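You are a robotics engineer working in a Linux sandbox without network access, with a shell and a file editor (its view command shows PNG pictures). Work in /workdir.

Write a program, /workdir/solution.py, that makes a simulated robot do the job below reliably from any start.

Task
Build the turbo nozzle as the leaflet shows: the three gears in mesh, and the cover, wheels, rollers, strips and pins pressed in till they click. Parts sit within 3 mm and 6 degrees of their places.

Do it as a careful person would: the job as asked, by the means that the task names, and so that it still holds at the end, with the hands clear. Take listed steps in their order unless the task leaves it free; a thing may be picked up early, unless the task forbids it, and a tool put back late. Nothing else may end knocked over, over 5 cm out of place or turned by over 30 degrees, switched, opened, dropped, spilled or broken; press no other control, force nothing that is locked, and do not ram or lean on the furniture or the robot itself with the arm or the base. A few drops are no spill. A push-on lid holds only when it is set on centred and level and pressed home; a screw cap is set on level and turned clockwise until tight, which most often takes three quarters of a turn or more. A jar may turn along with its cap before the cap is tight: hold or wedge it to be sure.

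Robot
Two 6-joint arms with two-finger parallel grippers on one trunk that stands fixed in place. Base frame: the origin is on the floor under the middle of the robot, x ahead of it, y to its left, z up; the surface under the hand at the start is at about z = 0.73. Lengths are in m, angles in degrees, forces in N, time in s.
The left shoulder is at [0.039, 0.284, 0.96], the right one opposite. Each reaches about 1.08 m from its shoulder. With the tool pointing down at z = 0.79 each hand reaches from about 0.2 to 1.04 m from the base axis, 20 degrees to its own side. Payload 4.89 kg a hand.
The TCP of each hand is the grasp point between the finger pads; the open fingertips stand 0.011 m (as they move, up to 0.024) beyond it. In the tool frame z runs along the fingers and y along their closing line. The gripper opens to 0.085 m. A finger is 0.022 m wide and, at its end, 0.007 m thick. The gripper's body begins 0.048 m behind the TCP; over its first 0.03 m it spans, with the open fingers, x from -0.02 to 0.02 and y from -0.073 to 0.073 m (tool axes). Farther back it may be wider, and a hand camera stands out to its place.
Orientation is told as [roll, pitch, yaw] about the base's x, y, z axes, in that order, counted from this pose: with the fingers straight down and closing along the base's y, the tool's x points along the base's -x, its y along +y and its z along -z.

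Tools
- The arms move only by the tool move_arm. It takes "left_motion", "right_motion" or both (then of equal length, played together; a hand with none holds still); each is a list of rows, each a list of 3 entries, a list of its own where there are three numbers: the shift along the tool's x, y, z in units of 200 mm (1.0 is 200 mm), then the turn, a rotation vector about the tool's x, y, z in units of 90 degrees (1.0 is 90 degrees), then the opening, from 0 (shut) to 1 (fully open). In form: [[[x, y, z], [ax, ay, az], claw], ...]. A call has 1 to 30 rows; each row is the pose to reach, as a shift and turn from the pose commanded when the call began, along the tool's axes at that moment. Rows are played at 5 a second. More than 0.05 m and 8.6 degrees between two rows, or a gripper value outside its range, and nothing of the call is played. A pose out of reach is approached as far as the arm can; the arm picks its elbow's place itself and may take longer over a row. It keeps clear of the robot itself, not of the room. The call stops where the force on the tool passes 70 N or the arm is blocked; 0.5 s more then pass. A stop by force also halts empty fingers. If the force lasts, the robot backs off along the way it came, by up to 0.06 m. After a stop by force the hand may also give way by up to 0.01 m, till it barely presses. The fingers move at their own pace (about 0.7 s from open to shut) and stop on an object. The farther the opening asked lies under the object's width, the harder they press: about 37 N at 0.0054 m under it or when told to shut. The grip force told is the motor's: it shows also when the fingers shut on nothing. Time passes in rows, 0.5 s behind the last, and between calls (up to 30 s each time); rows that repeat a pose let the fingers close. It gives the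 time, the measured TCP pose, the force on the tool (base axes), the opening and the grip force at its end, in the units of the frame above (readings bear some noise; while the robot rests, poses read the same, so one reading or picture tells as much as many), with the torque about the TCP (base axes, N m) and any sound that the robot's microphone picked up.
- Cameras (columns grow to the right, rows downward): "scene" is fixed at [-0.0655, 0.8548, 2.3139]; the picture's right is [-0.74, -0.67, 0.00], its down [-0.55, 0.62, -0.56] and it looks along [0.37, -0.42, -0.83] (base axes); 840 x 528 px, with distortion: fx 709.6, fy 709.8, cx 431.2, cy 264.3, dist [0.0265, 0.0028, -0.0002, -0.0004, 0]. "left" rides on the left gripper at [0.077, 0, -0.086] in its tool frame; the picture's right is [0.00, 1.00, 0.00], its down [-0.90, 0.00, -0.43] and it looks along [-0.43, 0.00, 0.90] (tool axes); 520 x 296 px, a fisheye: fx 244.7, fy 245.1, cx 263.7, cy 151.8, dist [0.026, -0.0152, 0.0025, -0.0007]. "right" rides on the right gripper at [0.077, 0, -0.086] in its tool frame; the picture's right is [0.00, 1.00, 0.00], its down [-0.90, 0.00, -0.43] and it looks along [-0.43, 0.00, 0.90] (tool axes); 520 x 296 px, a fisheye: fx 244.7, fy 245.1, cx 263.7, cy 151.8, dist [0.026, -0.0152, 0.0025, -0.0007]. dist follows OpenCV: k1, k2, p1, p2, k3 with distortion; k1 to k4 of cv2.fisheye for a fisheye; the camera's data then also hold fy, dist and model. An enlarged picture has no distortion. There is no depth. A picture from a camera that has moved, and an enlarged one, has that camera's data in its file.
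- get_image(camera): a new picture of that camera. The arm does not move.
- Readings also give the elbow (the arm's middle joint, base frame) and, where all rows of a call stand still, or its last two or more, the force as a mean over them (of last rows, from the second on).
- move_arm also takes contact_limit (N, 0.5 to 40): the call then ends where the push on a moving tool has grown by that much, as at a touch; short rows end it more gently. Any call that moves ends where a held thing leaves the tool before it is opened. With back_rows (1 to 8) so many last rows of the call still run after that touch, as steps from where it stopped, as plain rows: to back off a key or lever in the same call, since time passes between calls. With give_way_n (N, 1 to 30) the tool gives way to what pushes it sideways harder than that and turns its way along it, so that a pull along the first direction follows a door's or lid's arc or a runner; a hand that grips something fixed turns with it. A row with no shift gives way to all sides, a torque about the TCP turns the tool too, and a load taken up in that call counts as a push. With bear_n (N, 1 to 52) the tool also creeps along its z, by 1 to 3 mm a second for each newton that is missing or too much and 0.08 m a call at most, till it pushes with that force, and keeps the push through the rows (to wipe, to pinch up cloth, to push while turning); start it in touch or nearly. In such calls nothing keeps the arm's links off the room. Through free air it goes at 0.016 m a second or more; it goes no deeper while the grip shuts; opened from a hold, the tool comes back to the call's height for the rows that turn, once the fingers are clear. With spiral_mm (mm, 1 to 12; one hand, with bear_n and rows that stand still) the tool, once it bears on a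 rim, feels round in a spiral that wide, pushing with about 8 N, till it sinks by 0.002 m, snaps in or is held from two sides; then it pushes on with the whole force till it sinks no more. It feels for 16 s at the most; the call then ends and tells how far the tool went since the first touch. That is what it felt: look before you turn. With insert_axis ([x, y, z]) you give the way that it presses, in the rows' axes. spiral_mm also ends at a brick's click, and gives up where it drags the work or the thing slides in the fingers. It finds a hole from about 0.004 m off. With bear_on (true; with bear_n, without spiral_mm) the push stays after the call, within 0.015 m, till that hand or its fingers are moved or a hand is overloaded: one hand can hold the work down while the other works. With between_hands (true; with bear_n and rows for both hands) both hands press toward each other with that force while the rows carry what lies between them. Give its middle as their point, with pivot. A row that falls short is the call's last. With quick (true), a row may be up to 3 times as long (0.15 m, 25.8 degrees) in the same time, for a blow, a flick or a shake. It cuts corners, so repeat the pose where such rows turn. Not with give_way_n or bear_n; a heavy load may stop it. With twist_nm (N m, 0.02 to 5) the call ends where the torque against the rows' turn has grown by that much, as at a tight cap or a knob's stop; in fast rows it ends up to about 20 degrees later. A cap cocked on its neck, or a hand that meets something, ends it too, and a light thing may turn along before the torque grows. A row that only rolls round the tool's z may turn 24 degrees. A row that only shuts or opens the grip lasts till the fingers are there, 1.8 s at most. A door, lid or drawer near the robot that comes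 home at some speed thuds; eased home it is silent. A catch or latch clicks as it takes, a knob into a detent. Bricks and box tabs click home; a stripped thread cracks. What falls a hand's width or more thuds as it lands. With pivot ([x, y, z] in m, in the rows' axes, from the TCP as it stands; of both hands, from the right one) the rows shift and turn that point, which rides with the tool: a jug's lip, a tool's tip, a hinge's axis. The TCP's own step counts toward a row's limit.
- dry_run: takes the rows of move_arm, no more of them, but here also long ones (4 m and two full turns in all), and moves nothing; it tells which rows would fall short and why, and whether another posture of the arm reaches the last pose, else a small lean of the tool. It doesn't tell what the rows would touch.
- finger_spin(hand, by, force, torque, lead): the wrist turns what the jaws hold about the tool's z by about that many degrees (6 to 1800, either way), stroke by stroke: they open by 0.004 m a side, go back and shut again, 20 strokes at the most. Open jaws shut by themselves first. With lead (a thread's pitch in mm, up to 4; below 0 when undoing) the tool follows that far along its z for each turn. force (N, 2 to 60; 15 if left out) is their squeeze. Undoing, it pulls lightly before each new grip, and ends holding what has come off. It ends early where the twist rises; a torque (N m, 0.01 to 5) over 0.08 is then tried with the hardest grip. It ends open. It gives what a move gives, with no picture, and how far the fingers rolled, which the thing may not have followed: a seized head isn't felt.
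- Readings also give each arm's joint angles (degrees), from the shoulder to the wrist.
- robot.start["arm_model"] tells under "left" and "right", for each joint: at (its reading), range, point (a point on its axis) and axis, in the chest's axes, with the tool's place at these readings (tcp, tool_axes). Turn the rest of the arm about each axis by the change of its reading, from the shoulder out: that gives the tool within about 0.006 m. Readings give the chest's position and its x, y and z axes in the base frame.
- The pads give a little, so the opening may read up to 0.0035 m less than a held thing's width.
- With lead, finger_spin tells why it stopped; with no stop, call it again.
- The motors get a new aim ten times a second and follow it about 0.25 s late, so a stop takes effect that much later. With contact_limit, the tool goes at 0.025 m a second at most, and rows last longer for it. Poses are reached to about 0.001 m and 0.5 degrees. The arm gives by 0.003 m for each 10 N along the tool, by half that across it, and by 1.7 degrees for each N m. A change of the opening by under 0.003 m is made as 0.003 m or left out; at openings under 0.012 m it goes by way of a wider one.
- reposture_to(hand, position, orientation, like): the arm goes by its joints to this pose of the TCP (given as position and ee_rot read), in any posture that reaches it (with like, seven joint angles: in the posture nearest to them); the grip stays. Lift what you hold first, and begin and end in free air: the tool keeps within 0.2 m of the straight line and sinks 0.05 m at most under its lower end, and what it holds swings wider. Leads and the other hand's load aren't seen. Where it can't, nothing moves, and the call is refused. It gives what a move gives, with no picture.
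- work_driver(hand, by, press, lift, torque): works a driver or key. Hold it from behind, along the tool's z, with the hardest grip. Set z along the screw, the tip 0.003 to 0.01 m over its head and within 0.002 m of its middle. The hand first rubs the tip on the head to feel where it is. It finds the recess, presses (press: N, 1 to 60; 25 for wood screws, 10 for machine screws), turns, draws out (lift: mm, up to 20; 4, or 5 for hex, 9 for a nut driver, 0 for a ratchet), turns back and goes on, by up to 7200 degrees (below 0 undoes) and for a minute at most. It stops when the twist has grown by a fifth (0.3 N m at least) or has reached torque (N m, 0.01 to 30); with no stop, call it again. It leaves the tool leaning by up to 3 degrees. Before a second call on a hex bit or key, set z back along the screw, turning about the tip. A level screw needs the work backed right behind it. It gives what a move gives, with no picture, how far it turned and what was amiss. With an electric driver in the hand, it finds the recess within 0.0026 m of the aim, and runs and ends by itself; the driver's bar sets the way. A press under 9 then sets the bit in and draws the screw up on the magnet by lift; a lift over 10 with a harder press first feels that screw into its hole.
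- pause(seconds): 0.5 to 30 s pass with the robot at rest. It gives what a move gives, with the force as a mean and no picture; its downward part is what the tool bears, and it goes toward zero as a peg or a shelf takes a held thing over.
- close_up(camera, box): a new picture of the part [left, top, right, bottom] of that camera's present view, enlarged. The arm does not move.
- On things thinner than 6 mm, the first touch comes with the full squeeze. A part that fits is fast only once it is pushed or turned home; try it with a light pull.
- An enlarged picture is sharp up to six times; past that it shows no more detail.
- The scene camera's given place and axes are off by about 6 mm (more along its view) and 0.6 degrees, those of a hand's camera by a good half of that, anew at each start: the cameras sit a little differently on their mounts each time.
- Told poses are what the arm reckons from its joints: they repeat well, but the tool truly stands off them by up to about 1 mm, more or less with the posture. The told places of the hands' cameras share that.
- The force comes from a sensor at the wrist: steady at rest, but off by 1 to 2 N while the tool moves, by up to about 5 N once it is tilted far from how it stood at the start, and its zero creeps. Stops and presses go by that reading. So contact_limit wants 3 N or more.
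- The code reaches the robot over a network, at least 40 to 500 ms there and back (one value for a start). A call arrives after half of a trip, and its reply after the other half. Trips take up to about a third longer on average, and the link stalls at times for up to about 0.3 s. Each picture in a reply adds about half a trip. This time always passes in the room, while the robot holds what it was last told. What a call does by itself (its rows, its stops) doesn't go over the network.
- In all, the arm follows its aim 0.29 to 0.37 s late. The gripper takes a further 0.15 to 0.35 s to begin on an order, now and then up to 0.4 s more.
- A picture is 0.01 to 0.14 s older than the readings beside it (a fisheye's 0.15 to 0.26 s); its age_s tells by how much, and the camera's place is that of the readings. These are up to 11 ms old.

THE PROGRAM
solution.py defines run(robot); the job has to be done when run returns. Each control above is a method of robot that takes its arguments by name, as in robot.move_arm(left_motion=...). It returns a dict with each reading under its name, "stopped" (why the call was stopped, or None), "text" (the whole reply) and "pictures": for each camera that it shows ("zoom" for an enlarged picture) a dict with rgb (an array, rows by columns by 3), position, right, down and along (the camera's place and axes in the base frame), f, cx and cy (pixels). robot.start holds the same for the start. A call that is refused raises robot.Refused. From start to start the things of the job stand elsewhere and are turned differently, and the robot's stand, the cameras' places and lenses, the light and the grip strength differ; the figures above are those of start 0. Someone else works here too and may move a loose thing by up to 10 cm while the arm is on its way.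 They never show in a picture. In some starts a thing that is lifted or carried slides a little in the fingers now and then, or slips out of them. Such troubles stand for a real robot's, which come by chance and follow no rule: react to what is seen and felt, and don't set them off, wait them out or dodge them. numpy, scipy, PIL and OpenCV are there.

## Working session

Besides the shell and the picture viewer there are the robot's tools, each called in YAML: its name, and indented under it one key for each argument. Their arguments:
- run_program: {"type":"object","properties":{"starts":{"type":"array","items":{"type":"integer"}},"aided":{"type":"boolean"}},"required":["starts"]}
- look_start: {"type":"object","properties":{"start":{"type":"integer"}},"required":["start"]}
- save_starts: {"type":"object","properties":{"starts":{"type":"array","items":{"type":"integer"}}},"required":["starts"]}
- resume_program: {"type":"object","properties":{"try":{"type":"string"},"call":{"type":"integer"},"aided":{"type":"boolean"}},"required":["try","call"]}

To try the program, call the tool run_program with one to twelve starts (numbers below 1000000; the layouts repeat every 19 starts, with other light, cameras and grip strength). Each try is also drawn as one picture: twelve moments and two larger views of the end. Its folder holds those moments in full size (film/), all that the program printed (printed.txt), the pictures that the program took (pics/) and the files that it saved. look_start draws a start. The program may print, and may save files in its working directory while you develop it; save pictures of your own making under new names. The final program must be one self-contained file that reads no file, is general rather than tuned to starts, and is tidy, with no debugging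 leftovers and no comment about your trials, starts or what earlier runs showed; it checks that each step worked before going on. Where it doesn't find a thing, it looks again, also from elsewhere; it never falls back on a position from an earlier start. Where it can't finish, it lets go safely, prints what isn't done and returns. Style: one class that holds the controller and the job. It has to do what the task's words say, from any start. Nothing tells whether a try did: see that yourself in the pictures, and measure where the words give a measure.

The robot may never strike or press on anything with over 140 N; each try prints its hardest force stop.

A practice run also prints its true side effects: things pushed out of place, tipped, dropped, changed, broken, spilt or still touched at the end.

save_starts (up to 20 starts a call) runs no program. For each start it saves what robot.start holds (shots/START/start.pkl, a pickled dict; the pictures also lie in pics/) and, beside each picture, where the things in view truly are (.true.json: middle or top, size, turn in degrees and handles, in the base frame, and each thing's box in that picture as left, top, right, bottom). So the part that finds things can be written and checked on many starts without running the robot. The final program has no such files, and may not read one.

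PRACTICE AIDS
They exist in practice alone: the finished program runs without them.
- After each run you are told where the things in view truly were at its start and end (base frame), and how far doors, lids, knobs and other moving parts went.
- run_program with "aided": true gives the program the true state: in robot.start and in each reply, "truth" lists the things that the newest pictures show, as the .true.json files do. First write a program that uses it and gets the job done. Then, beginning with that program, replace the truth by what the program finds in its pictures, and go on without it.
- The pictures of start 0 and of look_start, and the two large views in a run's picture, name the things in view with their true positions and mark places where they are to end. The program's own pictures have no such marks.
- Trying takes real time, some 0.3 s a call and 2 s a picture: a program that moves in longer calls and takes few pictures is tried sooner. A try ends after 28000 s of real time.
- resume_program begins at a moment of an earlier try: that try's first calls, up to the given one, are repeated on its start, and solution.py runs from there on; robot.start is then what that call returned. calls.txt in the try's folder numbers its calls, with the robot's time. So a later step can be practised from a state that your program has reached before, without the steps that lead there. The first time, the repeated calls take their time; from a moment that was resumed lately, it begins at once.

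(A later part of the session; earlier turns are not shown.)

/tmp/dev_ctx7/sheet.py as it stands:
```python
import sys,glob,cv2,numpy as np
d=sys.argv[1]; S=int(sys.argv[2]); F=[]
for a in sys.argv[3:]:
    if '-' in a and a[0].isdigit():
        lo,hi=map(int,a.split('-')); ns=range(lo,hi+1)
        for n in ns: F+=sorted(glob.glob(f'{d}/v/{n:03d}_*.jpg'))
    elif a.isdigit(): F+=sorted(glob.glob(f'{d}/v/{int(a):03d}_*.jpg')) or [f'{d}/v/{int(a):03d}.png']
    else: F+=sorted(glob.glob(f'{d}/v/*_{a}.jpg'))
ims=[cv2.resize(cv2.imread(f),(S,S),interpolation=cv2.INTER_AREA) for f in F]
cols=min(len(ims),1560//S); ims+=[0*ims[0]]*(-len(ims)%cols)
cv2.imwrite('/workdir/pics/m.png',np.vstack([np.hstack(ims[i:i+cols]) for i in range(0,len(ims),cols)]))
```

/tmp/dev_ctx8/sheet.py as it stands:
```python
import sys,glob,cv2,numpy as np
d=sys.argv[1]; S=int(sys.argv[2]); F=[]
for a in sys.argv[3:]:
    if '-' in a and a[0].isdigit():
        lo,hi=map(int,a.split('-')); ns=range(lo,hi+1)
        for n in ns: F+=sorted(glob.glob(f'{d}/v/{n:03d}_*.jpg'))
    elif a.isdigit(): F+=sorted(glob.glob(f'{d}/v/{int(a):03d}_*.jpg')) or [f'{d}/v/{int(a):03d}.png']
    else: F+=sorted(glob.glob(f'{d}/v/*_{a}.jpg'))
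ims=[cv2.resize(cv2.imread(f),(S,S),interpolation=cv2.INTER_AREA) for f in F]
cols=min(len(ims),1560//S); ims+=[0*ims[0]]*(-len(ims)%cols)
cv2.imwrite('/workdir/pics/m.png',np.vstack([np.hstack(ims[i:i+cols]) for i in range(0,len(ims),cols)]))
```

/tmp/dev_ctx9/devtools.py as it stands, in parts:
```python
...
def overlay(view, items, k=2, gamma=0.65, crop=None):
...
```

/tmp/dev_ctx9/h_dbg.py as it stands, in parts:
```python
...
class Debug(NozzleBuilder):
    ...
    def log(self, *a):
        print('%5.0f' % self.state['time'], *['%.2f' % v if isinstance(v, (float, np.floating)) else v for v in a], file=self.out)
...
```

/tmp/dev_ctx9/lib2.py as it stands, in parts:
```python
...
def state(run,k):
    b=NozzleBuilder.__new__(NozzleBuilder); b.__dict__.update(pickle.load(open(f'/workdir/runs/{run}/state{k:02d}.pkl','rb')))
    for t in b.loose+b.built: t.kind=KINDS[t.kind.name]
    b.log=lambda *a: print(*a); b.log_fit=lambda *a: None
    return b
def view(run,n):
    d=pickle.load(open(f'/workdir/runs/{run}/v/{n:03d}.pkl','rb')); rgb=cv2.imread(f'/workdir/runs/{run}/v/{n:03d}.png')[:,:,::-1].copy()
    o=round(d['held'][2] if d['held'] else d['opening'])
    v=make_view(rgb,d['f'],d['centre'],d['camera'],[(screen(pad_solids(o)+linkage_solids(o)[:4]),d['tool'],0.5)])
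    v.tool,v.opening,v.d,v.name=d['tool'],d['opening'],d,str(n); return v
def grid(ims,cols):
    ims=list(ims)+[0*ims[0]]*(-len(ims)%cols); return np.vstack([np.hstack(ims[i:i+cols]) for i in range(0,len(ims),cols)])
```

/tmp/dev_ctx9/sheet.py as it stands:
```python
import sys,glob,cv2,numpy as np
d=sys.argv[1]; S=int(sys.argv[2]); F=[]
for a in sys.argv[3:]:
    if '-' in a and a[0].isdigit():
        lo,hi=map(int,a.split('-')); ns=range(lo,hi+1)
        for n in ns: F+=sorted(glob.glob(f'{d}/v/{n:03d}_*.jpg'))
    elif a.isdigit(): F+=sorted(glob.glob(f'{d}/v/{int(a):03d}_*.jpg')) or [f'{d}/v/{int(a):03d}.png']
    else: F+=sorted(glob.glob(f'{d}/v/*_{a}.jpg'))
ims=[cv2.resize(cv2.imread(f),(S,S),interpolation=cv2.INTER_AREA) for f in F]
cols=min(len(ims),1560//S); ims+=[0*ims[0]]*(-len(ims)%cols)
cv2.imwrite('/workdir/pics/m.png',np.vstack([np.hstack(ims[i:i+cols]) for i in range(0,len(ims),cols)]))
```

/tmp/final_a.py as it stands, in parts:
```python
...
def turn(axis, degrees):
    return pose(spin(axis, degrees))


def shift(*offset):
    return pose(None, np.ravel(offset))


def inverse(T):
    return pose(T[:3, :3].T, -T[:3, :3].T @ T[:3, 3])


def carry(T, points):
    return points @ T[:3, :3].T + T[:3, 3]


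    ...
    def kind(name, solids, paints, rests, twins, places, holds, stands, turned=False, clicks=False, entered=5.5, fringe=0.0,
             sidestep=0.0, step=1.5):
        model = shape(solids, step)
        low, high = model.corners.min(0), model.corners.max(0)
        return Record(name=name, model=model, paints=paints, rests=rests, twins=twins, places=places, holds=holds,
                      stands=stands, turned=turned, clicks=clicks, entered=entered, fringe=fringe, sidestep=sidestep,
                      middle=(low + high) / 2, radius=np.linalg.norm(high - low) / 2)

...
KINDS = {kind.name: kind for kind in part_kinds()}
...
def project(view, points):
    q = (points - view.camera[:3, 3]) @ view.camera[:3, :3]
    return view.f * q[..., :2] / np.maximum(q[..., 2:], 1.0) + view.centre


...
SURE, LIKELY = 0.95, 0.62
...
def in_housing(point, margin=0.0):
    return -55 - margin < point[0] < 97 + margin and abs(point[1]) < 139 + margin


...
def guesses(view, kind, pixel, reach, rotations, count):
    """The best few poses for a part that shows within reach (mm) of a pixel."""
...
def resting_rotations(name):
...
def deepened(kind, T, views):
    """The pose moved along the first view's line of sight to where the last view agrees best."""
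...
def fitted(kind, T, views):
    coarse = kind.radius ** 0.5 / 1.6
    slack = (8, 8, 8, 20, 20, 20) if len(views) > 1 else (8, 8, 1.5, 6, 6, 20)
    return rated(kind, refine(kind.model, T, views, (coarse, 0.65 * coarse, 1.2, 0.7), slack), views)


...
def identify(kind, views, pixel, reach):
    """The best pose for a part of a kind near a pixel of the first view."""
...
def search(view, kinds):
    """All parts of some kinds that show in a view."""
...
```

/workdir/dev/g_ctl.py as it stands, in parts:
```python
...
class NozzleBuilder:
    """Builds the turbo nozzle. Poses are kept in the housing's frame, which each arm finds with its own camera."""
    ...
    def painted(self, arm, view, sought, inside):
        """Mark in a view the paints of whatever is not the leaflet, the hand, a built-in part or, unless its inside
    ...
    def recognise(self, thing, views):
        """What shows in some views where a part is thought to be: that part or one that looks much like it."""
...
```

View /workdir/pics/m.png

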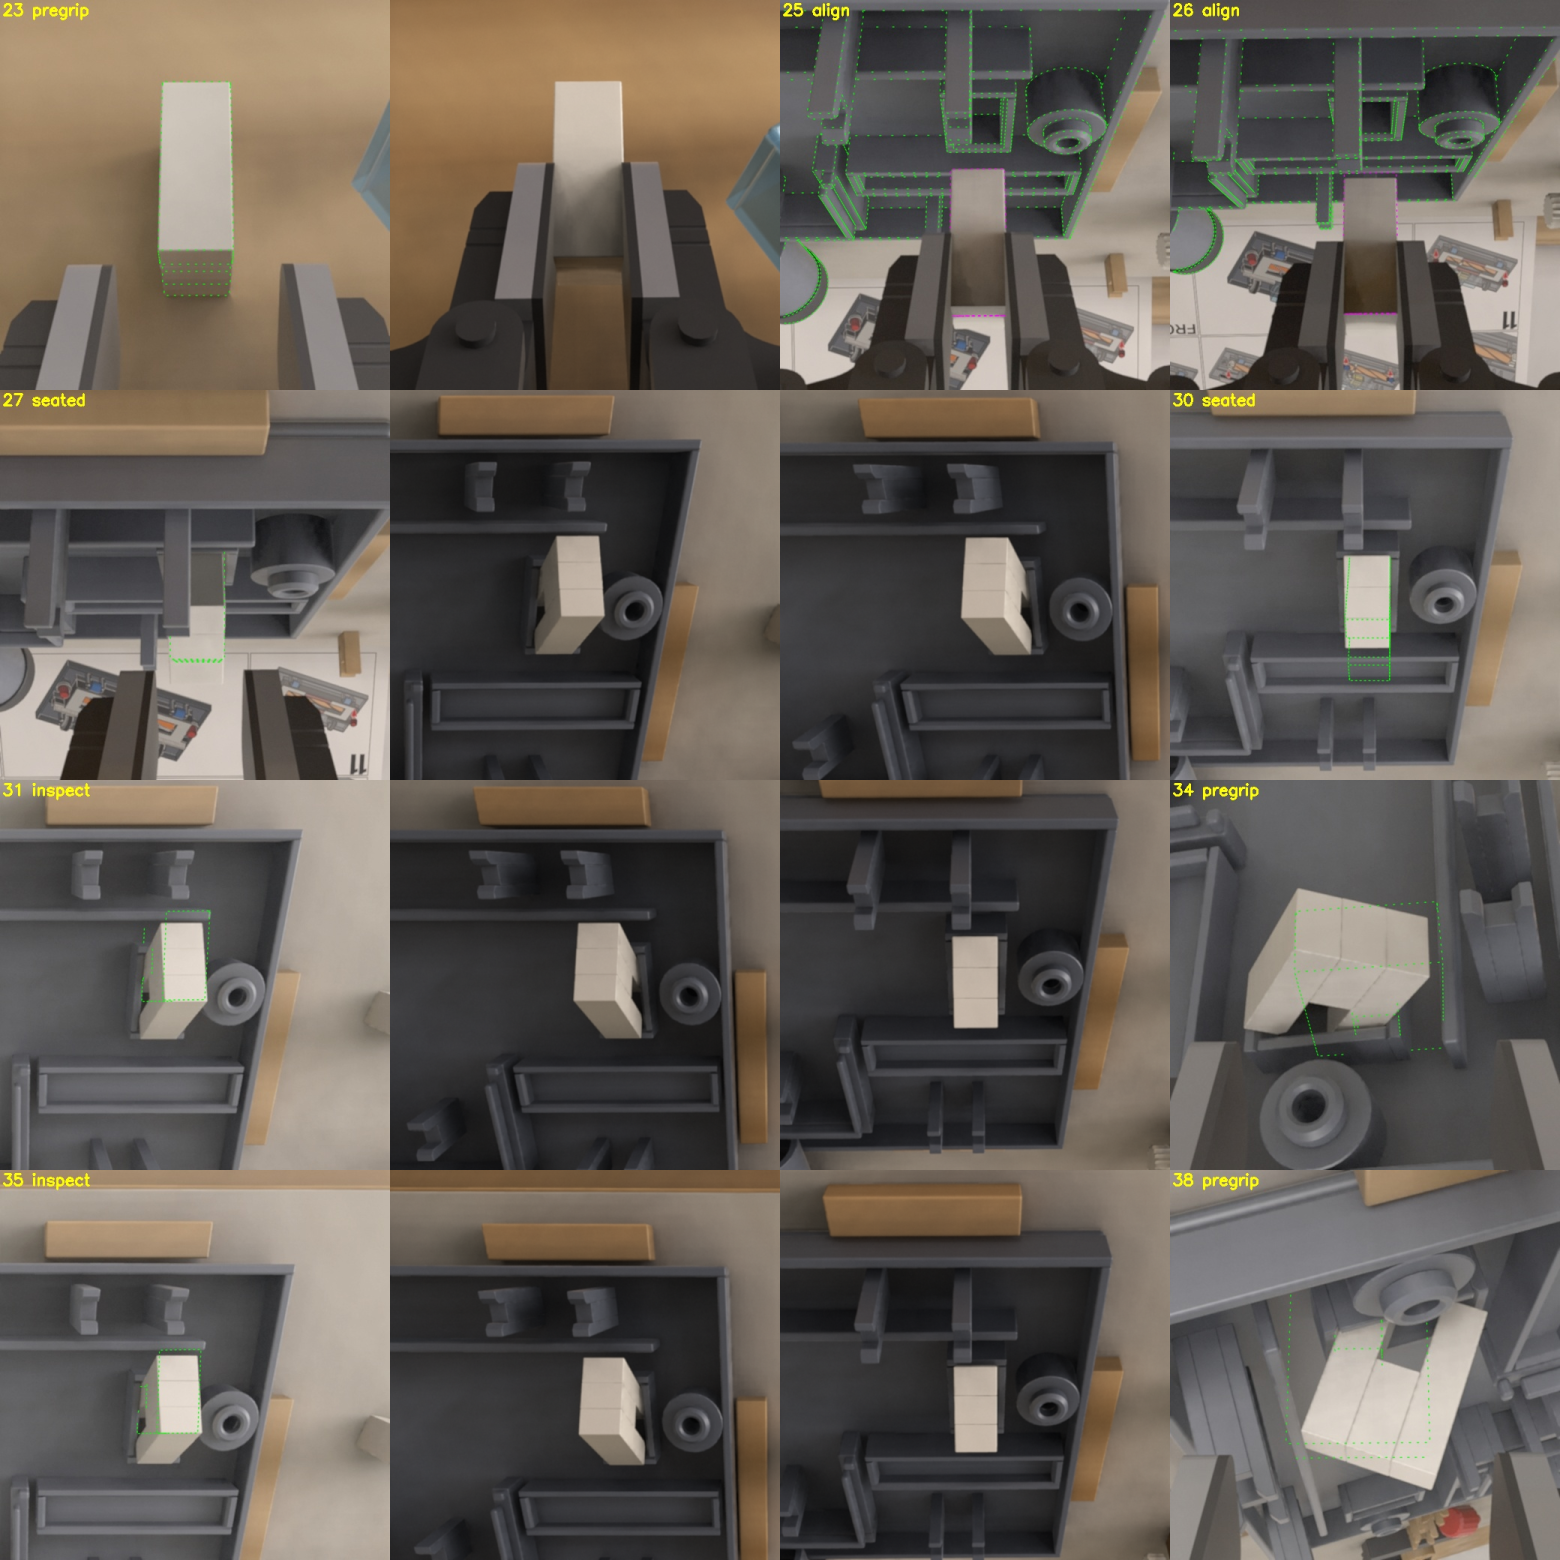

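```bash
cd /workdir; python3 dev/sheet.py runs/035_start2040 760 21 22; cat dev/h_dbg.py; ls dev
```

```text
import os, pickle, json, time
np.set_printoptions(linewidth=200, suppress=True, precision=2)


class Counting:
    def __init__(self, robot):
        self._robot, self.calls, self.start, self.Refused = robot, 0, robot.start, robot.Refused
    def __getattr__(self, name):
        f = getattr(self._robot, name)
        def call(**kw):
            self.calls += 1
            return f(**kw)
        return call


class Debug(NozzleBuilder):
    def __init__(self, robot):
        robot = Counting(robot); self.t0 = time.time(); self.n = 0; self.was = False
        self.out = open('log.txt', 'w', buffering=1); os.makedirs('v', exist_ok=True)
        if RESUME:
            self.robot, self.state = robot, robot.start
            d = pickle.load(open(RESUME, 'rb')); robot.calls = d.pop('calls'); self.state = {**d.pop('state'), **robot.start}
            self.__dict__.update(d); self.was = True
            for t in self.loose + self.built: t.kind = KINDS[t.kind.name]
        else:
            super().__init__(robot)
    def prepare(self): return self.was or super().prepare()
    def pick_steps(self, steps): return steps
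    def checkpoint(self, kind):
        d = {k: v for k, v in self.__dict__.items() if k not in ('robot', 'out', 't0', 'n', 'was', 'goal', 'idle')}; d['calls'] = self.robot.calls
        pickle.dump(d, open('state%02d.pkl' % len(self.built), 'wb'))
        self.log('=== step', len(self.built), kind and kind.name, 'call', self.robot.calls, 'real %.0f cpu %.0f' % (time.time() - self.t0, time.process_time()))
    def log(self, *a):
        print('%5.0f' % self.state['time'], *['%.2f' % v if isinstance(v, (float, np.floating)) else v for v in a], file=self.out)
    def log_move(self, arm, goal, options):
        if self.state['stopped']: self.log('      stopped:', self.state['stopped'][:14 if 'contact_limit' in options else 150], options, difference(goal, self.tool(arm)))
        elif np.abs(difference(goal, self.tool(arm))).max() > 4 and abs(self.force(arm)[2]) < 6: self.log('      short', difference(goal, self.tool(arm)))
        for l in self.state['text'].split('\n'):
            if 'sound' in l.lower() or 'heard' in l.lower(): self.log('      ', l[:120])
    def log_touch(self, arm, name, goal=None):
        tq = np.array(self.state[arm.name + '_wrist_torque']); f = self.force(arm)
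        if goal is not None: self.goal = goal
        if name is None: self.idle = (f, tq); return
        f, tq = f - self.idle[0], tq - self.idle[1]; R = arm.frame[:3, :3].T; f, tq = R @ f, R @ tq
        part = self.tool(arm) @ inverse(arm.held.grip); tq = tq + np.cross((self.tool(arm)[:3, 3] - part[:3, 3]) / 1000, f)
        self.log(name, difference(self.goal, self.tool(arm)), 'F', f.round(1), 'at', (1000 * np.array([-tq[1], tq[0]]) / f[2]).round() if f[2] > 1.5 else '', 'w %.1f' % self.width(arm))
    def log_view(self, arm, view):
        self.n += 1; view.n = self.n
        cv2.imwrite('v/%03d.png' % self.n, view.rgb[:, :, ::-1])
        pickle.dump(dict(f=view.f, centre=view.centre, camera=view.camera, tool=view.tool, opening=view.opening, grey=arm.grey, held=arm.held and (arm.held.kind.name, arm.held.grip, arm.held.width),
                         built=[(t.kind.name, t.T) for t in self.built], leaflet=self.leaflet), open('v/%03d.pkl' % self.n, 'wb'))
    def log_fit(self, view, items, name):
        im = (255 * (view.rgb[:, :, ::-1] / 255.0) ** 0.65).astype(np.uint8).copy()
        for i, (m, T) in enumerate(items):
            p, t = visible_lines(m, T, view)
            if not len(p): continue
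            for a, b in zip(*drawn_lines(view, T, p, t)):
                d = np.array([b[1], -b[0]]) * 1.2
                cv2.line(im, tuple(np.rint((a - d) * 16).astype(int)), tuple(np.rint((a + d) * 16).astype(int)), [(0, 255, 0), (255, 0, 255), (0, 0, 255)][i % 3], 1, cv2.LINE_AA, 4)
        cv2.putText(im, '%d %s' % (view.n, name), (3, 20), 0, 0.7, (0, 255, 255), 2)
        cv2.imwrite('v/%03d_%s.jpg' % (view.n, name), im); self.log('      picture', view.n, name) if False else None
    def log_plan(self, p):
        lean = lambda T: '%3.0f/%2.0f' % (np.degrees(np.arccos(min(1, -T[2, 2]))) * (1 if T[2, 0] >= -1e-3 else -1), np.degrees(np.arcsin(abs(T[2, 1]))))
        self.log('plan', 'NONE' if p is None else '%s %s c%.1f w%.0f %s>%s open %.0f %.0f to %s tip %s' % (p.arm.name, 'final' if p.final else 'VIA', p.cost, p.width, lean(p.take.tool), lean(p.put.tool), p.take.opening, p.put.opening, p.put.part[:3, 3], carry(p.grip, Z * fingertip(p.width))), 'pic', self.n)
a_geo.py
b_models.py
b_parts.py
base.py
bias.py
build.py
c_vis.py
cal.pkl
cal.py
claim
collect.py
collect2.py
d_kin.py
devctl.py
devtools.py
e_find.py
ed.py
ends.pkl
f_plan.py
final_a.txt
fixL.pkl
g_ctl.py
h.pkl
h_dbg.py
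hmodel.py
id_a.pkl
id_b.pkl
lg.py
lib.py
lib2.py
mont.py
pfit.py
pmodel.py
sheet.py
st.py
sv_0.pkl
sv_1.pkl
syn.py
t1.py
t10.py
t11.py
t12.py
t13.py
t14.py
t15.py
t16.py
t17.py
t18.py
t19.py
t2.py
t20.py
t21.py
t22.py
t23.py
t24.py
t25.py
t26.py
t27.py
t28.py
t29.py
t3.py
t30.py
t31.py
t32.py
t33.py
t34.py
t35.py
t36.py
t37.py
t38.py
t39.py
t4.py
t40.py
t41.py
t42.py
t43.py
t44.py
t45.py
t46.py
t47.py
t48.py
t49.py
t5.py
t50.py
t51.py
t6.py
t7.py
t8.py
t9.py
tri.py
truth.json
x1.py
x2.py
x3.py
x4.py
x5.py
x6.py
```

View /workdir/pics/m.png

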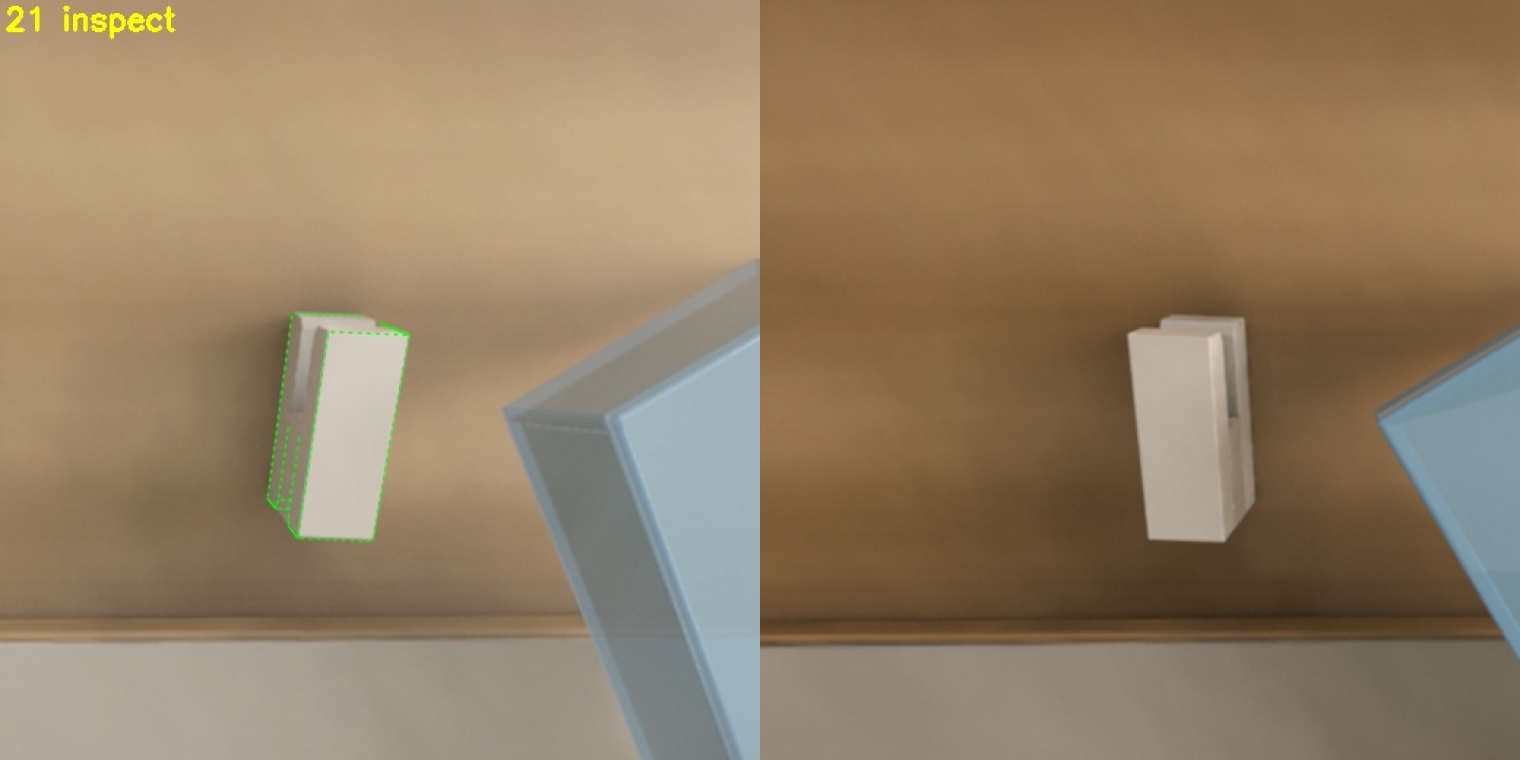

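```bash
cd /workdir; cat dev/t51.py | head -40; sed -n 1,40p dev/lib2.py; grep -n "dbg" dev/g_ctl.py | sed -n 1,60p | cut -c1-220
```

```text
import glob,re,numpy as np
hs=[]
for f in sorted(glob.glob('/workdir/runs/0[23]*_*/log.txt')):
    run=f.split('/')[-2]
    if run[:3]<'022': continue
    L=open(f).read().split('\n'); step=None; final=False
    for i,l in enumerate(L):
        m=re.search(r'=== step (\d+)',l)
        if m: step=int(m.group(1))
        if 'plan ' in l: final=' final ' in l; pl=l
        m=re.search(r'touch \[(.*?)\] F',l)
        if m and step in(13,14) and final:
            v=np.array(m.group(1).split(),float); hs.append(v[2])
            if v[2]>10.6:
                nxt=[x for x in L[i+1:i+9] if re.search('felt|push|snap|lifted|wiggled|leaned',x)][:3]
                sh=lambda x: re.sub(r'\s+',' ',re.sub(r' at .*','',x))
                print(run,step,re.search(r'w\d+ +(\S.*?) open',pl).group(1),sh(l).split(' F')[0],'|',' | '.join(sh(x).split(' F')[0] for x in nxt))
print(len(hs),np.histogram(hs,np.arange(4,16))[0])
import pickle, sys, time, json, glob, os
for f in ('a_geo','b_models','b_parts','c_vis','d_kin','e_find','f_plan','g_ctl','devtools'): exec(compile(open(f'/workdir/dev/{f}.py').read(),f,'exec'))
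np.set_printoptions(linewidth=200,suppress=True,precision=2); cv2.setNumThreads(1)
def state(run,k):
    b=NozzleBuilder.__new__(NozzleBuilder); b.__dict__.update(pickle.load(open(f'/workdir/runs/{run}/state{k:02d}.pkl','rb')))
    for t in b.loose+b.built: t.kind=KINDS[t.kind.name]
    b.log=lambda *a: print(*a); b.log_fit=lambda *a: None
    return b
def view(run,n):
    d=pickle.load(open(f'/workdir/runs/{run}/v/{n:03d}.pkl','rb')); rgb=cv2.imread(f'/workdir/runs/{run}/v/{n:03d}.png')[:,:,::-1].copy()
    o=round(d['held'][2] if d['held'] else d['opening'])
    v=make_view(rgb,d['f'],d['centre'],d['camera'],[(screen(pad_solids(o)+linkage_solids(o)[:4]),d['tool'],0.5)])
    v.tool,v.opening,v.d,v.name=d['tool'],d['opening'],d,str(n); return v
def grid(ims,cols):
    ims=list(ims)+[0*ims[0]]*(-len(ims)%cols); return np.vstack([np.hstack(ims[i:i+cols]) for i in range(0,len(ims),cols)])
55:                self.log('REFUSED', error)  #dbg
57:            self.log_move(arm, part[-1], options)  #dbg
164:        self.log_view(arm, view)  #dbg
212:            self.log('pads', arm.name, difference(np.eye(4), T), share)  #dbg
230:                self.log('housing', arm.name, difference(np.eye(4), arm.frame @ fit.T), fit.share)  #dbg
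248:            self.log('scan', np.array(spot), [(t.kind.name, t.T[:3, 3].round().tolist(), round(float(t.score), 2)) for t in found if sought in (None, t.kind)], 'pic', self.n)  #dbg
319:        self.log('inspect', kind.name, '->', found.kind.name, found.T[:3, 3], found.T[2, :3], found.score, found.share, found.paint, found.gap, 'pic', self.n)  #dbg
320:        self.log_fit(views[0], [(found.kind.model, found.T)], 'inspect')  #dbg
328:                self.log('   beside', other.kind.name, '->', beside.kind.name, beside.T[:3, 3], beside.score)  #dbg
357:        self.log('way round', np.array(signs))  #dbg
416:        self.log('before grip', difference(plan.take.part, fit.T), fit.share, fit.total)  #dbg
417:        self.log_fit(view, [(kind.model, fit.T)], 'pregrip')  #dbg
426:        self.log('gripped', plan.width, self.width(arm), self.state[arm.name + '_grasp_force'], self.force(arm), difference(goal, self.tool(arm)))  #dbg
462:            if slipped.share > fit.share + 0.02: self.log('   slip?', np.kron(np.eye(2), axes).T @ difference(expected, slipped.T), slipped.share, 'vs', fit.share)  #dbg
464:        self.log('in hand', np.kron(np.eye(2), axes).T @ difference(expected, fit.T), fit.share, fit.total, 'pic', self.n)  #dbg
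466:            self.log_fit(view, [(held.kind.model, fit.T)], 'lost')  #dbg
477:        self.log('housing here', difference(shift(T[:3, 3]), fit.T @ shift(T[:3, 3])), fit.share, fit.total)  #dbg
488:        self.log_fit(view, [(TRAY, frame), (kind.model, seen)], 'align')  #dbg
491:            self.log('NOT CLEAR with this hold')  #dbg
502:        self.log_touch(arm, None, goal)  #dbg
505:        self.log_touch(arm, 'touch', goal)  #dbg
509:                self.log_touch(arm, '   felt' if 'spiral_mm' in options else '   wiggled' if options else '   leaned', goal)  #dbg
518:                self.log_touch(arm, '   push %d' % newtons)  #dbg
525:            self.log_touch(arm, '   eased')  #dbg
539:            self.log('seated', difference(frame @ target, fit.T), fit.share, fit.total, 'off', off, 'clicked' if self.clicked else '', 'pic', self.n)  #dbg
540:            self.log_fit(views[-1], [(kind.model, fit.T)], 'seated')  #dbg
541:            if self.clicked and kind.clicks: return True  #dbg
562:                self.log_touch(arm, '   lifted')  #dbg
565:                return self.sits(arm, kind, plan.put.part)  #dbg
578:        self.log_fit(view, [(kind.model, target if seen is None else seen)], 'setdown')  #dbg
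580:        self.log('touch', difference(target @ arm.held.grip, self.tool(arm)), self.force(arm) - arm.idle_force * Z)  #dbg
593:            self.log('LAY ASIDE', target[:3, 3])  #dbg
596:            self.log('LOST', arm.held.kind.name, self.tool(arm)[:3, 3], self.width(arm))  #dbg
603:        self.log_plan(plan)  #dbg
635:        self.log('PUSH', None if stroke is None else carry(stroke[0], Z * fingertip(0)), None if stroke is None else difference(*stroke))  #dbg
655:            if plan is None: self.log('plan NONE')  #dbg
681:        steps = self.pick_steps(steps)  #dbg
684:                self.checkpoint(kind)  #dbg
690:        self.checkpoint(None)  #dbg
700:    Debug(robot).run(); return  #dbg
```

```bash
cd /workdir; export OMP_NUM_THREADS=1 OPENBLAS_NUM_THREADS=1; cat > dev/t52.py <<'E'
exec(open('/workdir/dev/lib2.py').read())
run='035_start2040'; b=state(run,0); kind=KINDS['bearing block']; arm=b.arms[0]
views=[b.painted(arm,view(run,n),kind,False) for n in (21,22)]
th=[t for t in b.loose if t.kind is kind]
for t in th: print(t.T[:3,3],t.T[:3,2],t.T[2,:3],t.score)
t=min(th,key=lambda t:abs(t.T[0,3]+116))
pixel=project(views[0],carry(t.T,kind.middle))
st=guesses(views[0],kind,pixel,12+kind.radius/6,resting_rotations(kind.name),5)
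for T in st:
    for S in (T,deepened(kind,T,views)):
        f=fitted(kind,S,views); print(T[:3,2],T[2,:3],'->',f.T[:3,3],f.T[:3,2],'%.3f %.3f %.3f'%(f.score,f.share,f.paint))
f=b.recognise(t,views); print(f.T[:3,3],f.T[:3,2],f.score,f.share,f.paint)
g=fitted(kind,f.T@turn(X,180),views); print(g.T[:3,3],g.T[:3,2],g.score,g.share,g.paint)
E
python3 dev/t52.py; cat dev/devtools.py | head -30
```

```text
[-10.   230.    16.21] [-0.01 -0.01  1.  ] [-0.01  0.01  1.  ] 2.0
[   7.97 -194.12    5.49] [-0.99 -0.05  0.12] [-0.    0.99  0.12] 0.7497303350257645
[  20.52 -230.94   12.01] [-0.09  1.    0.01] [-0.99  0.14  0.01] 0.6913417683557822
[0. 0. 1.] [0. 0. 1.] -> [-34.6  211.62  16.  ] [0. 0. 1.] -0.450 0.000 0.000
[0. 0. 1.] [0. 0. 1.] -> [-34.6  211.62  16.  ] [0. 0. 1.] -0.450 0.000 0.000
[0. 0. 1.] [0. 0. 1.] -> [-34.6  211.62  16.  ] [0. 0. 1.] -0.450 0.000 0.000
[0. 0. 1.] [0. 0. 1.] -> [-34.6  211.62  16.  ] [0. 0. 1.] -0.450 0.000 0.000
[0. 0. 1.] [0. 0. 1.] -> [-34.6  211.62  16.  ] [0. 0. 1.] -0.450 0.000 0.000
[0. 0. 1.] [0. 0. 1.] -> [-34.6  211.62  16.  ] [0. 0. 1.] -0.450 0.000 0.000
[0. 0. 1.] [0. 0. 1.] -> [-34.6  211.62  16.  ] [0. 0. 1.] -0.450 0.000 0.000
[0. 0. 1.] [0. 0. 1.] -> [-34.6  211.62  16.  ] [0. 0. 1.] -0.450 0.000 0.000
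[0. 0. 1.] [0. 0. 1.] -> [-34.6  211.62  16.  ] [0. 0. 1.] -0.450 0.000 0.000
[0. 0. 1.] [0. 0. 1.] -> [-34.6  211.62  16.  ] [0. 0. 1.] -0.450 0.000 0.000
[-34.6  211.62  16.  ] [0. 0. 1.] -0.44999998807907104 0.0 0.0
[-34.6  211.62  16.  ] [ 0. -0. -1.] -0.44999998807907104 0.0 0.0
import json, glob
def told_camera(j):
    R=np.array([j['right'],j['down'],j['along']],float).T
    u,_,vt=np.linalg.svd(R)
    return pose(u@vt,np.array(j['position'])*1000)
def load_view(path, fix=None):
    j=json.load(open(path+'.json')); rgb=cv2.imread(path+'.png')[:,:,::-1].copy()
    C=told_camera(j)
    v=make_view(rgb,j['f'],(j['cx']+PIX0,j['cy']+PIX0),C if fix is None else C@fix); v.told=C; v.name=path.split('/')[-1]
    return v
PIX0=0.0
def overlay(view, items, k=2, gamma=0.65, crop=None):
    im=(255*(view.rgb[:,:,::-1]/255.0)**gamma).astype(np.uint8)
    im=cv2.resize(im,None,fx=k,fy=k,interpolation=cv2.INTER_CUBIC)
    cols=[(0,255,0),(0,0,255),(255,0,255),(255,255,0),(0,255,255)]
    for i,(m,T) in enumerate(items):
        p,t=visible_lines(m,T,view)
        if not len(p): continue
        px,n=drawn_lines(view,T,p,t)
        for a,b in zip(px,n):
            c=(a+0.5)*k-0.5; d=np.array([b[1],-b[0]])*1.5
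            cv2.line(im,tuple(np.rint((c-d)*16).astype(int)),tuple(np.rint((c+d)*16).astype(int)),cols[i%5],1,cv2.LINE_AA,4)
    cv2.putText(im,getattr(view,'name',''),(3,14),0,0.5,(0,255,255),1)
    return im
```

```bash
cd /workdir; export OMP_NUM_THREADS=1 OPENBLAS_NUM_THREADS=1; grep -o "('bearing block', [^)]*)" runs/035_start2040/log.txt | head; cat > dev/t52.py <<'E'
exec(open('/workdir/dev/lib2.py').read())
run='035_start2040'; b=state(run,0); kind=KINDS['bearing block']; arm=b.arms[0]
views=[b.painted(arm,view(run,n),kind,False) for n in (21,22)]
pixel=project(views[0],np.array([-116.,305,0]))
st=guesses(views[0],kind,pixel,12+kind.radius/6,resting_rotations(kind.name),5)
for T in st:
    for S in (T,deepened(kind,T,views)):
        f=fitted(kind,S,views); print(T[:3,2],T[2,:3],'->',f.T[:3,3],f.T[:3,2],'%.3f %.3f %.3f'%(f.score,f.share,f.paint))
f=identify(kind,views,pixel,12+kind.radius/6); print(f.T[:3,3],f.T[:3,2],f.score,f.share,f.paint)
g=fitted(kind,f.T@turn(X,180),views); print(g.T[:3,3],g.T[:3,2],g.score,g.share,g.paint)
cv2.imwrite('/workdir/pics/m.png',grid([overlay(v,[(kind.model,T)],1) for T in (f.T,g.T) for v in views],4)[100:400])
E
python3 dev/t52.py
```

```text
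('bearing block', [269.0, 289.0, 0.0], 0.65)
('bearing block', [92.0, 367.0, 16.0], 0.75)
('bearing block', [-116.0, 305.0, 0.0], 1.21)
('bearing block', [13.0, 191.0, 12.0], 0.96)
('bearing block', [-116.0, 305.0, -0.0], 1.14)
('bearing block', [12.0, 196.0, 16.0], 0.92)
('bearing block', [272.0, 294.0, 0.0], 0.69)
('bearing block', [21.0, -231.0, 12.0], 0.69)
('bearing block', [8.0, -194.0, 5.0], 0.75)
[-1.  0.  0.] [-1.  0.  0.] -> [-116.57  305.57    0.02] [-1.    0.04 -0.  ] 1.203 0.766 0.874
[-1.  0.  0.] [-1.  0.  0.] -> [-116.57  305.57    0.02] [-1.    0.04 -0.  ] 1.203 0.766 0.874
[1. 0. 0.] [-1.  0.  0.] -> [-116.51  305.56    0.  ] [ 1.   -0.04  0.  ] 1.208 0.753 0.908
[1. 0. 0.] [-1.  0.  0.] -> [-116.51  305.56    0.  ] [ 1.   -0.04  0.  ] 1.208 0.754 0.908
[ 0. -0. -1.] [ 0.  0. -1.] -> [-121.11  303.86    4.8 ] [ 0.04  0.02 -1.  ] 0.637 0.342 0.590
[ 0. -0. -1.] [ 0.  0. -1.] -> [-119.76  307.67   -7.85] [ 0.03  0.05 -1.  ] 0.320 0.446 0.585
[ 1. -0.  0.] [0. 1. 0.] -> [-116.54  303.03   -4.64] [ 1.   -0.05 -0.03] 0.503 0.268 0.470
[ 1. -0.  0.] [0. 1. 0.] -> [-117.3   300.95    0.52] [ 1.   -0.05 -0.01] 0.525 0.320 0.436
[-1.  0.  0.] [0. 1. 0.] -> [-114.64  302.86   -4.48] [-1.    0.05 -0.02] 0.429 0.265 0.410
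[-1.  0.  0.] [0. 1. 0.] -> [-115.69  300.83    0.32] [-1.    0.04 -0.03] 0.533 0.314 0.446
[-116.51  305.56    0.  ] [ 1.   -0.04  0.  ] 1.208229709374847 0.7541193253874202 0.90822077
[-116.57  305.57    0.02] [-1.    0.04 -0.  ] 1.2030665102225182 0.7661831202727195 0.8737668
```

```bash
cd /workdir; export OMP_NUM_THREADS=1 OPENBLAS_NUM_THREADS=1; ls -d runs/*/v | cut -c6-8 | sort | uniq -c | tr '\n' ' '; cat > dev/t53.py <<'E'
exec(open('/workdir/dev/lib2.py').read())
part=int(sys.argv[1]); names=sys.argv[2].split(','); out=[]
runs=[f.split('/')[-2] for f in sorted(glob.glob('/workdir/runs/0[23]*_*/log.txt'))]
runs=[r for r in runs if r[:3]>=sys.argv[3]][part::2]
for run in runs:
    for l in open(f'/workdir/runs/{run}/log.txt'):
        m=re.search(r'inspect .*? -> (.*?) \[(.*?)\] \[(.*?)\] (\S+) .* pic (\d+)',l)
        if not m or m.group(1) not in names or float(m.group(4))<LIKELY: continue
        kind=KINDS[m.group(1)]; pos=np.array(m.group(2).split(),float); n=int(m.group(5))
        js=[k for k in (n-2,n-1) if os.path.exists(f'/workdir/runs/{run}/v/{k:03d}_inspect.jpg')]
        if not js: continue
        ns=list(range(js[-1],n+1))
        try: vs=[view(run,k) for k in ns]
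        except Exception as e: continue
        b=NozzleBuilder.__new__(NozzleBuilder); d=vs[0].d; b.leaflet=d['leaflet']; b.loose=[]; b.built=[Record(kind=KINDS[a],T=T) for a,T in d['built']]
        vs=[b.painted(Record(grey=d['grey']),v,kind,in_housing(pos)) for v in vs]
        f=identify(kind,vs,project(vs[0],pos),12+kind.radius/6)
        mid=shift(kind.middle if kind.name!='turbine' else 0*X)
        g=fitted(kind,f.T@mid@turn(X,180)@inverse(mid),vs)
        out.append(dict(run=run,ns=ns,kind=kind.name,T=f.T,s=(f.score,f.share,f.paint),T2=g.T,s2=(g.score,g.share,g.paint)))
pickle.dump(out,open(f'/tmp/flip{part}_{names[0][:4]}.pkl','wb'))
E
time (python3 dev/t53.py 0 'bearing block' 022 & python3 dev/t53.py 1 'bearing block' 022; wait)
```

```text
      1 013       1 014       6 015       8 016       1 017       1 018       3 019      12 020      12 021      12 027      12 028      12 029      12 030      12 032      12 034      12 035 
real	1m31.299s
user	2m45.982s
sys	0m1.969s
```

```bash
cd /workdir; export OMP_NUM_THREADS=1 OPENBLAS_NUM_THREADS=1; cat > dev/t54.py <<'E'
import pickle,sys,numpy as np
np.set_printoptions(precision=2,suppress=True,linewidth=200)
R=sum([pickle.load(open(f'/tmp/flip{p}_{sys.argv[1]}.pkl','rb')) for p in (0,1)],[])
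for k in sorted({r['kind'] for r in R}):
    S=sorted([r for r in R if r['kind']==k],key=lambda r:r['s'][0]-r['s2'][0])
    print(k,len(S),np.percentile([r['s'][0]-r['s2'][0] for r in S],[5,10,25,50,75]))
    for r in S[:int(sys.argv[2])]: print(' ',r['run'],r['ns'],r['T'][:3,3].round(),r['T'][2,:3].round(1),np.array(r['s']),np.array(r['s'])-r['s2'])
E
python3 dev/t54.py bear 30; (python3 dev/t53.py 0 'turbine,brush roll,bristle strip,lock pin' 030 & python3 dev/t53.py 1 'turbine,brush roll,bristle strip,lock pin' 030; wait); python3 dev/t54.py turb 6
```

```text
bearing block 217 [0.04 0.06 0.09 0.11 0.21]
  029_start126 [42, 43, 44] [ -3. -43.   9.] [-0.  1. -0.] [0.58 0.55 0.32] [-0.21 -0.11 -0.07]
  035_start2040 [35, 36, 37] [-15.  98.  23.] [ 0.2 -0.  -1. ] [0.58 0.45 0.39] [-0.04  0.01 -0.03]
  028_start112 [27, 28] [-65. 333.  16.] [-0.  0.  1.] [0.93 0.69 0.48] [-0.01 -0.01  0.  ]
  035_start2040 [21, 22] [-117.  306.    0.] [-1. -0.  0.] [1.21 0.75 0.91] [ 0.01 -0.01  0.03]
  030_start1011 [27, 28] [ 21. 186.  15.] [-0. -0.  1.] [1.   0.71 0.58] [0.02 0.01 0.02]
  028_start173 [21, 22] [ 54. 418.   4.] [ 0. -0.  1.] [1.18 0.79 0.78] [0.03 0.01 0.02]
  030_start1005 [27, 28] [-64. 333.  17.] [-0.  0.  1.] [0.98 0.72 0.5 ] [0.03 0.03 0.  ]
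  028_start187 [27, 28] [-38. 332.  17.] [ 0. -0.  1.] [0.95 0.66 0.58] [0.03 0.   0.05]
  027_start61 [27, 28] [ 22. 186.  16.] [-0. -0.  1.] [1.04 0.76 0.56] [0.03 0.03 0.01]
  027_start176 [27, 28] [-24. 361.  16.] [ 0. -0.  1.] [1.   0.73 0.52] [0.04 0.03 0.01]
  034_start2045 [32, 33] [ 19. 259.  16.] [-0. -0.  1.] [1.   0.72 0.56] [0.04 0.03 0.02]
  028_start156 [27, 28] [ 21. 186.  17.] [ 0. -0.  1.] [1.   0.72 0.55] [ 0.04  0.05 -0.02]
  035_start2037 [27, 28] [ 22. 186.  16.] [ 0. -0.  1.] [1.09 0.8  0.59] [0.04 0.04 0.01]
  027_start173 [21, 22] [ 54. 418.   4.] [ 0. -0.  1.] [1.16 0.77 0.78] [0.04 0.03 0.03]
  030_start1000 [37, 38] [ 18. 259.  16.] [ 0. -0.  1.] [0.98 0.7  0.55] [0.04 0.04 0.01]
  035_start2038 [27, 28] [-25. 361.  16.] [-0. -0.  1.] [1.05 0.77 0.55] [0.05 0.03 0.03]
  030_start1000 [26, 27] [-132.  229.   -1.] [-1.  0.  0.] [1.28 0.83 0.9 ] [ 0.05  0.06 -0.  ]
  028_start138 [21, 22] [-24. 361.  16.] [ 0. -0.  1.] [1.06 0.79 0.54] [0.06 0.04 0.03]
  032_start1013 [21, 22] [ 42. 299.  15.] [ 0. -0.  1.] [1.06 0.78 0.57] [0.06 0.04 0.05]
  029_start126 [37, 38] [ 17. 259.  16.] [-0. -0.  1.] [1.04 0.76 0.54] [0.06 0.06 0.  ]
  032_start1017 [27, 28] [-44. 194.  17.] [0. 0. 1.] [1.04 0.73 0.6 ] [0.06 0.05 0.02]
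  029_start147 [27, 28] [-35. 247.  16.] [-0. -0.  1.] [1.02 0.73 0.57] [0.06 0.06 0.01]
  030_start1004 [27, 28] [-38. 332.  17.] [-0. -0.  1.] [1.   0.7  0.59] [0.06 0.02 0.08]
  032_start138 [27, 28] [-24. 361.  15.] [ 0. -0.  1.] [1.06 0.8  0.52] [0.07 0.05 0.04]
  034_start2031 [27, 28] [-63. 333.  17.] [-0. -0.  1.] [1.06 0.78 0.55] [0.07 0.07 0.  ]
  027_start173 [27, 28] [ 40. 345.  16.] [ 0. -0.  1.] [0.97 0.68 0.59] [0.07 0.04 0.07]
  035_start2039 [21, 22] [ 46. 299.  17.] [ 0. -0.  1.] [1.08 0.78 0.6 ] [0.07 0.03 0.09]
  035_start2044 [26, 27] [ 30. 339.  16.] [-0. -0.  1.] [0.92 0.65 0.53] [0.07 0.04 0.06]
  028_start124 [27, 28] [-44. 194.  15.] [ 0. -0.  1.] [1.01 0.72 0.59] [0.07 0.06 0.04]
  035_start2035 [21, 22] [ 53. 418.   5.] [ 0. -0.  1.] [1.22 0.82 0.79] [0.07 0.05 0.05]
bristle strip 210 [0.21 0.24 0.29 0.37 0.44]
  030_start1002 [92, 93] [-140. -369.    2.] [-0.4 -0.1  0.9] [0.82 0.44 0.75] [ 0.02 -0.04  0.13]
  035_start2044 [95, 96] [ -80. -239.    1.] [-1.  -0.  -0.3] [1.08 0.6  0.95] [0.12 0.1  0.04]
  034_start2045 [102, 103] [-162.  -38.   -1.] [ 0.  -0.2  1. ] [0.85 0.54 0.75] [0.15 0.13 0.15]
  034_start2032 [74, 75] [-170. -295.   -7.] [-1. -0. -0.] [1.05 0.6  0.9 ] [0.16 0.15 0.02]
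  030_start1004 [88, 89] [-106. -264.   -7.] [-1. -0. -0.] [1.06 0.6  0.92] [0.16 0.14 0.03]
  032_start1017 [110, 111] [-171. -100.   -4.] [-0.  0.  1.] [0.93 0.55 0.76] [0.18 0.1  0.15]
brush roll 53 [0.06 0.07 0.09 0.09 0.1 ]
  034_start2046 [45, 46] [180. 268.  15.] [-0.1  0.   1. ] [0.95 0.62 0.64] [0.05 0.04 0.  ]
  030_start1011 [45, 46] [226. 290.  14.] [ 0.1 -0.1  1. ] [0.98 0.7  0.57] [ 0.06  0.06 -0.  ]
  030_start1007 [45, 46] [334. 365.   3.] [ 0.1 -0.   1. ] [1.06 0.75 0.62] [ 0.06  0.07 -0.02]
  032_start1007 [45, 46] [334. 365.   3.] [ 0.1 -0.   1. ] [1.07 0.75 0.63] [0.06 0.06 0.  ]
  032_start1013 [45, 46] [176. 272.  17.] [-0.1  0.   1. ] [1.02 0.7  0.64] [ 0.07  0.07 -0.01]
  032_start1014 [55, 56] [241. 301.  12.] [0.1 0.1 1. ] [0.98 0.66 0.64] [ 0.07  0.08 -0.01]
lock pin 133 [0.64 0.76 0.82 0.87 0.93]
  030_start1004 [137, 138] [  29. -335.   25.] [-0.  1.  0.] [0.99 0.59 0.8 ] [0.46 0.26 0.36]
  030_start1007 [129, 130] [ -99. -205.   -5.] [ 0. -1. -0.] [1.12 0.71 0.82] [0.57 0.41 0.32]
  032_start1007 [138, 139] [ -99. -205.   -4.] [ 0. -1. -0.] [1.14 0.72 0.83] [0.57 0.4  0.36]
  034_start2030 [134, 135] [  29. -335.   23.] [ 0.  1. -0.] [1.09 0.68 0.81] [0.58 0.42 0.32]
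  035_start2038 [123, 124] [-101. -192.   -4.] [ 0. -1. -0.] [1.12 0.72 0.8 ] [0.59 0.43 0.32]
  032_start1012 [180, 181] [ -99. -192.   -5.] [-0. -1. -0.] [1.1  0.69 0.82] [0.59 0.41 0.37]
turbine 49 [0.15 0.16 0.19 0.2  0.22]
  032_start1013 [39, 40] [ 60. 189.  19.] [ 0. -0.  1.] [1.02 0.68 0.7 ] [ 0.12  0.14 -0.04]
  035_start2039 [44, 45] [ 61. 189.  19.] [0.2 0.  1. ] [1.01 0.67 0.68] [ 0.14  0.15 -0.02]
  032_start1017 [39, 40] [ 99. 214.  19.] [-0.  0.  1.] [0.93 0.57 0.72] [ 0.15  0.16 -0.03]
  030_start1006 [39, 40] [ 20. 199.  19.] [-0.4 -0.   0.9] [0.97 0.62 0.69] [ 0.16  0.17 -0.02]
  030_start1009 [39, 40] [ 64. 188.  19.] [0.5 0.  0.9] [1.03 0.69 0.68] [ 0.16  0.18 -0.04]
  032_start122 [39, 40] [ 71. 227.  21.] [0.2 0.  1. ] [0.98 0.64 0.68] [ 0.16  0.17 -0.01]
```

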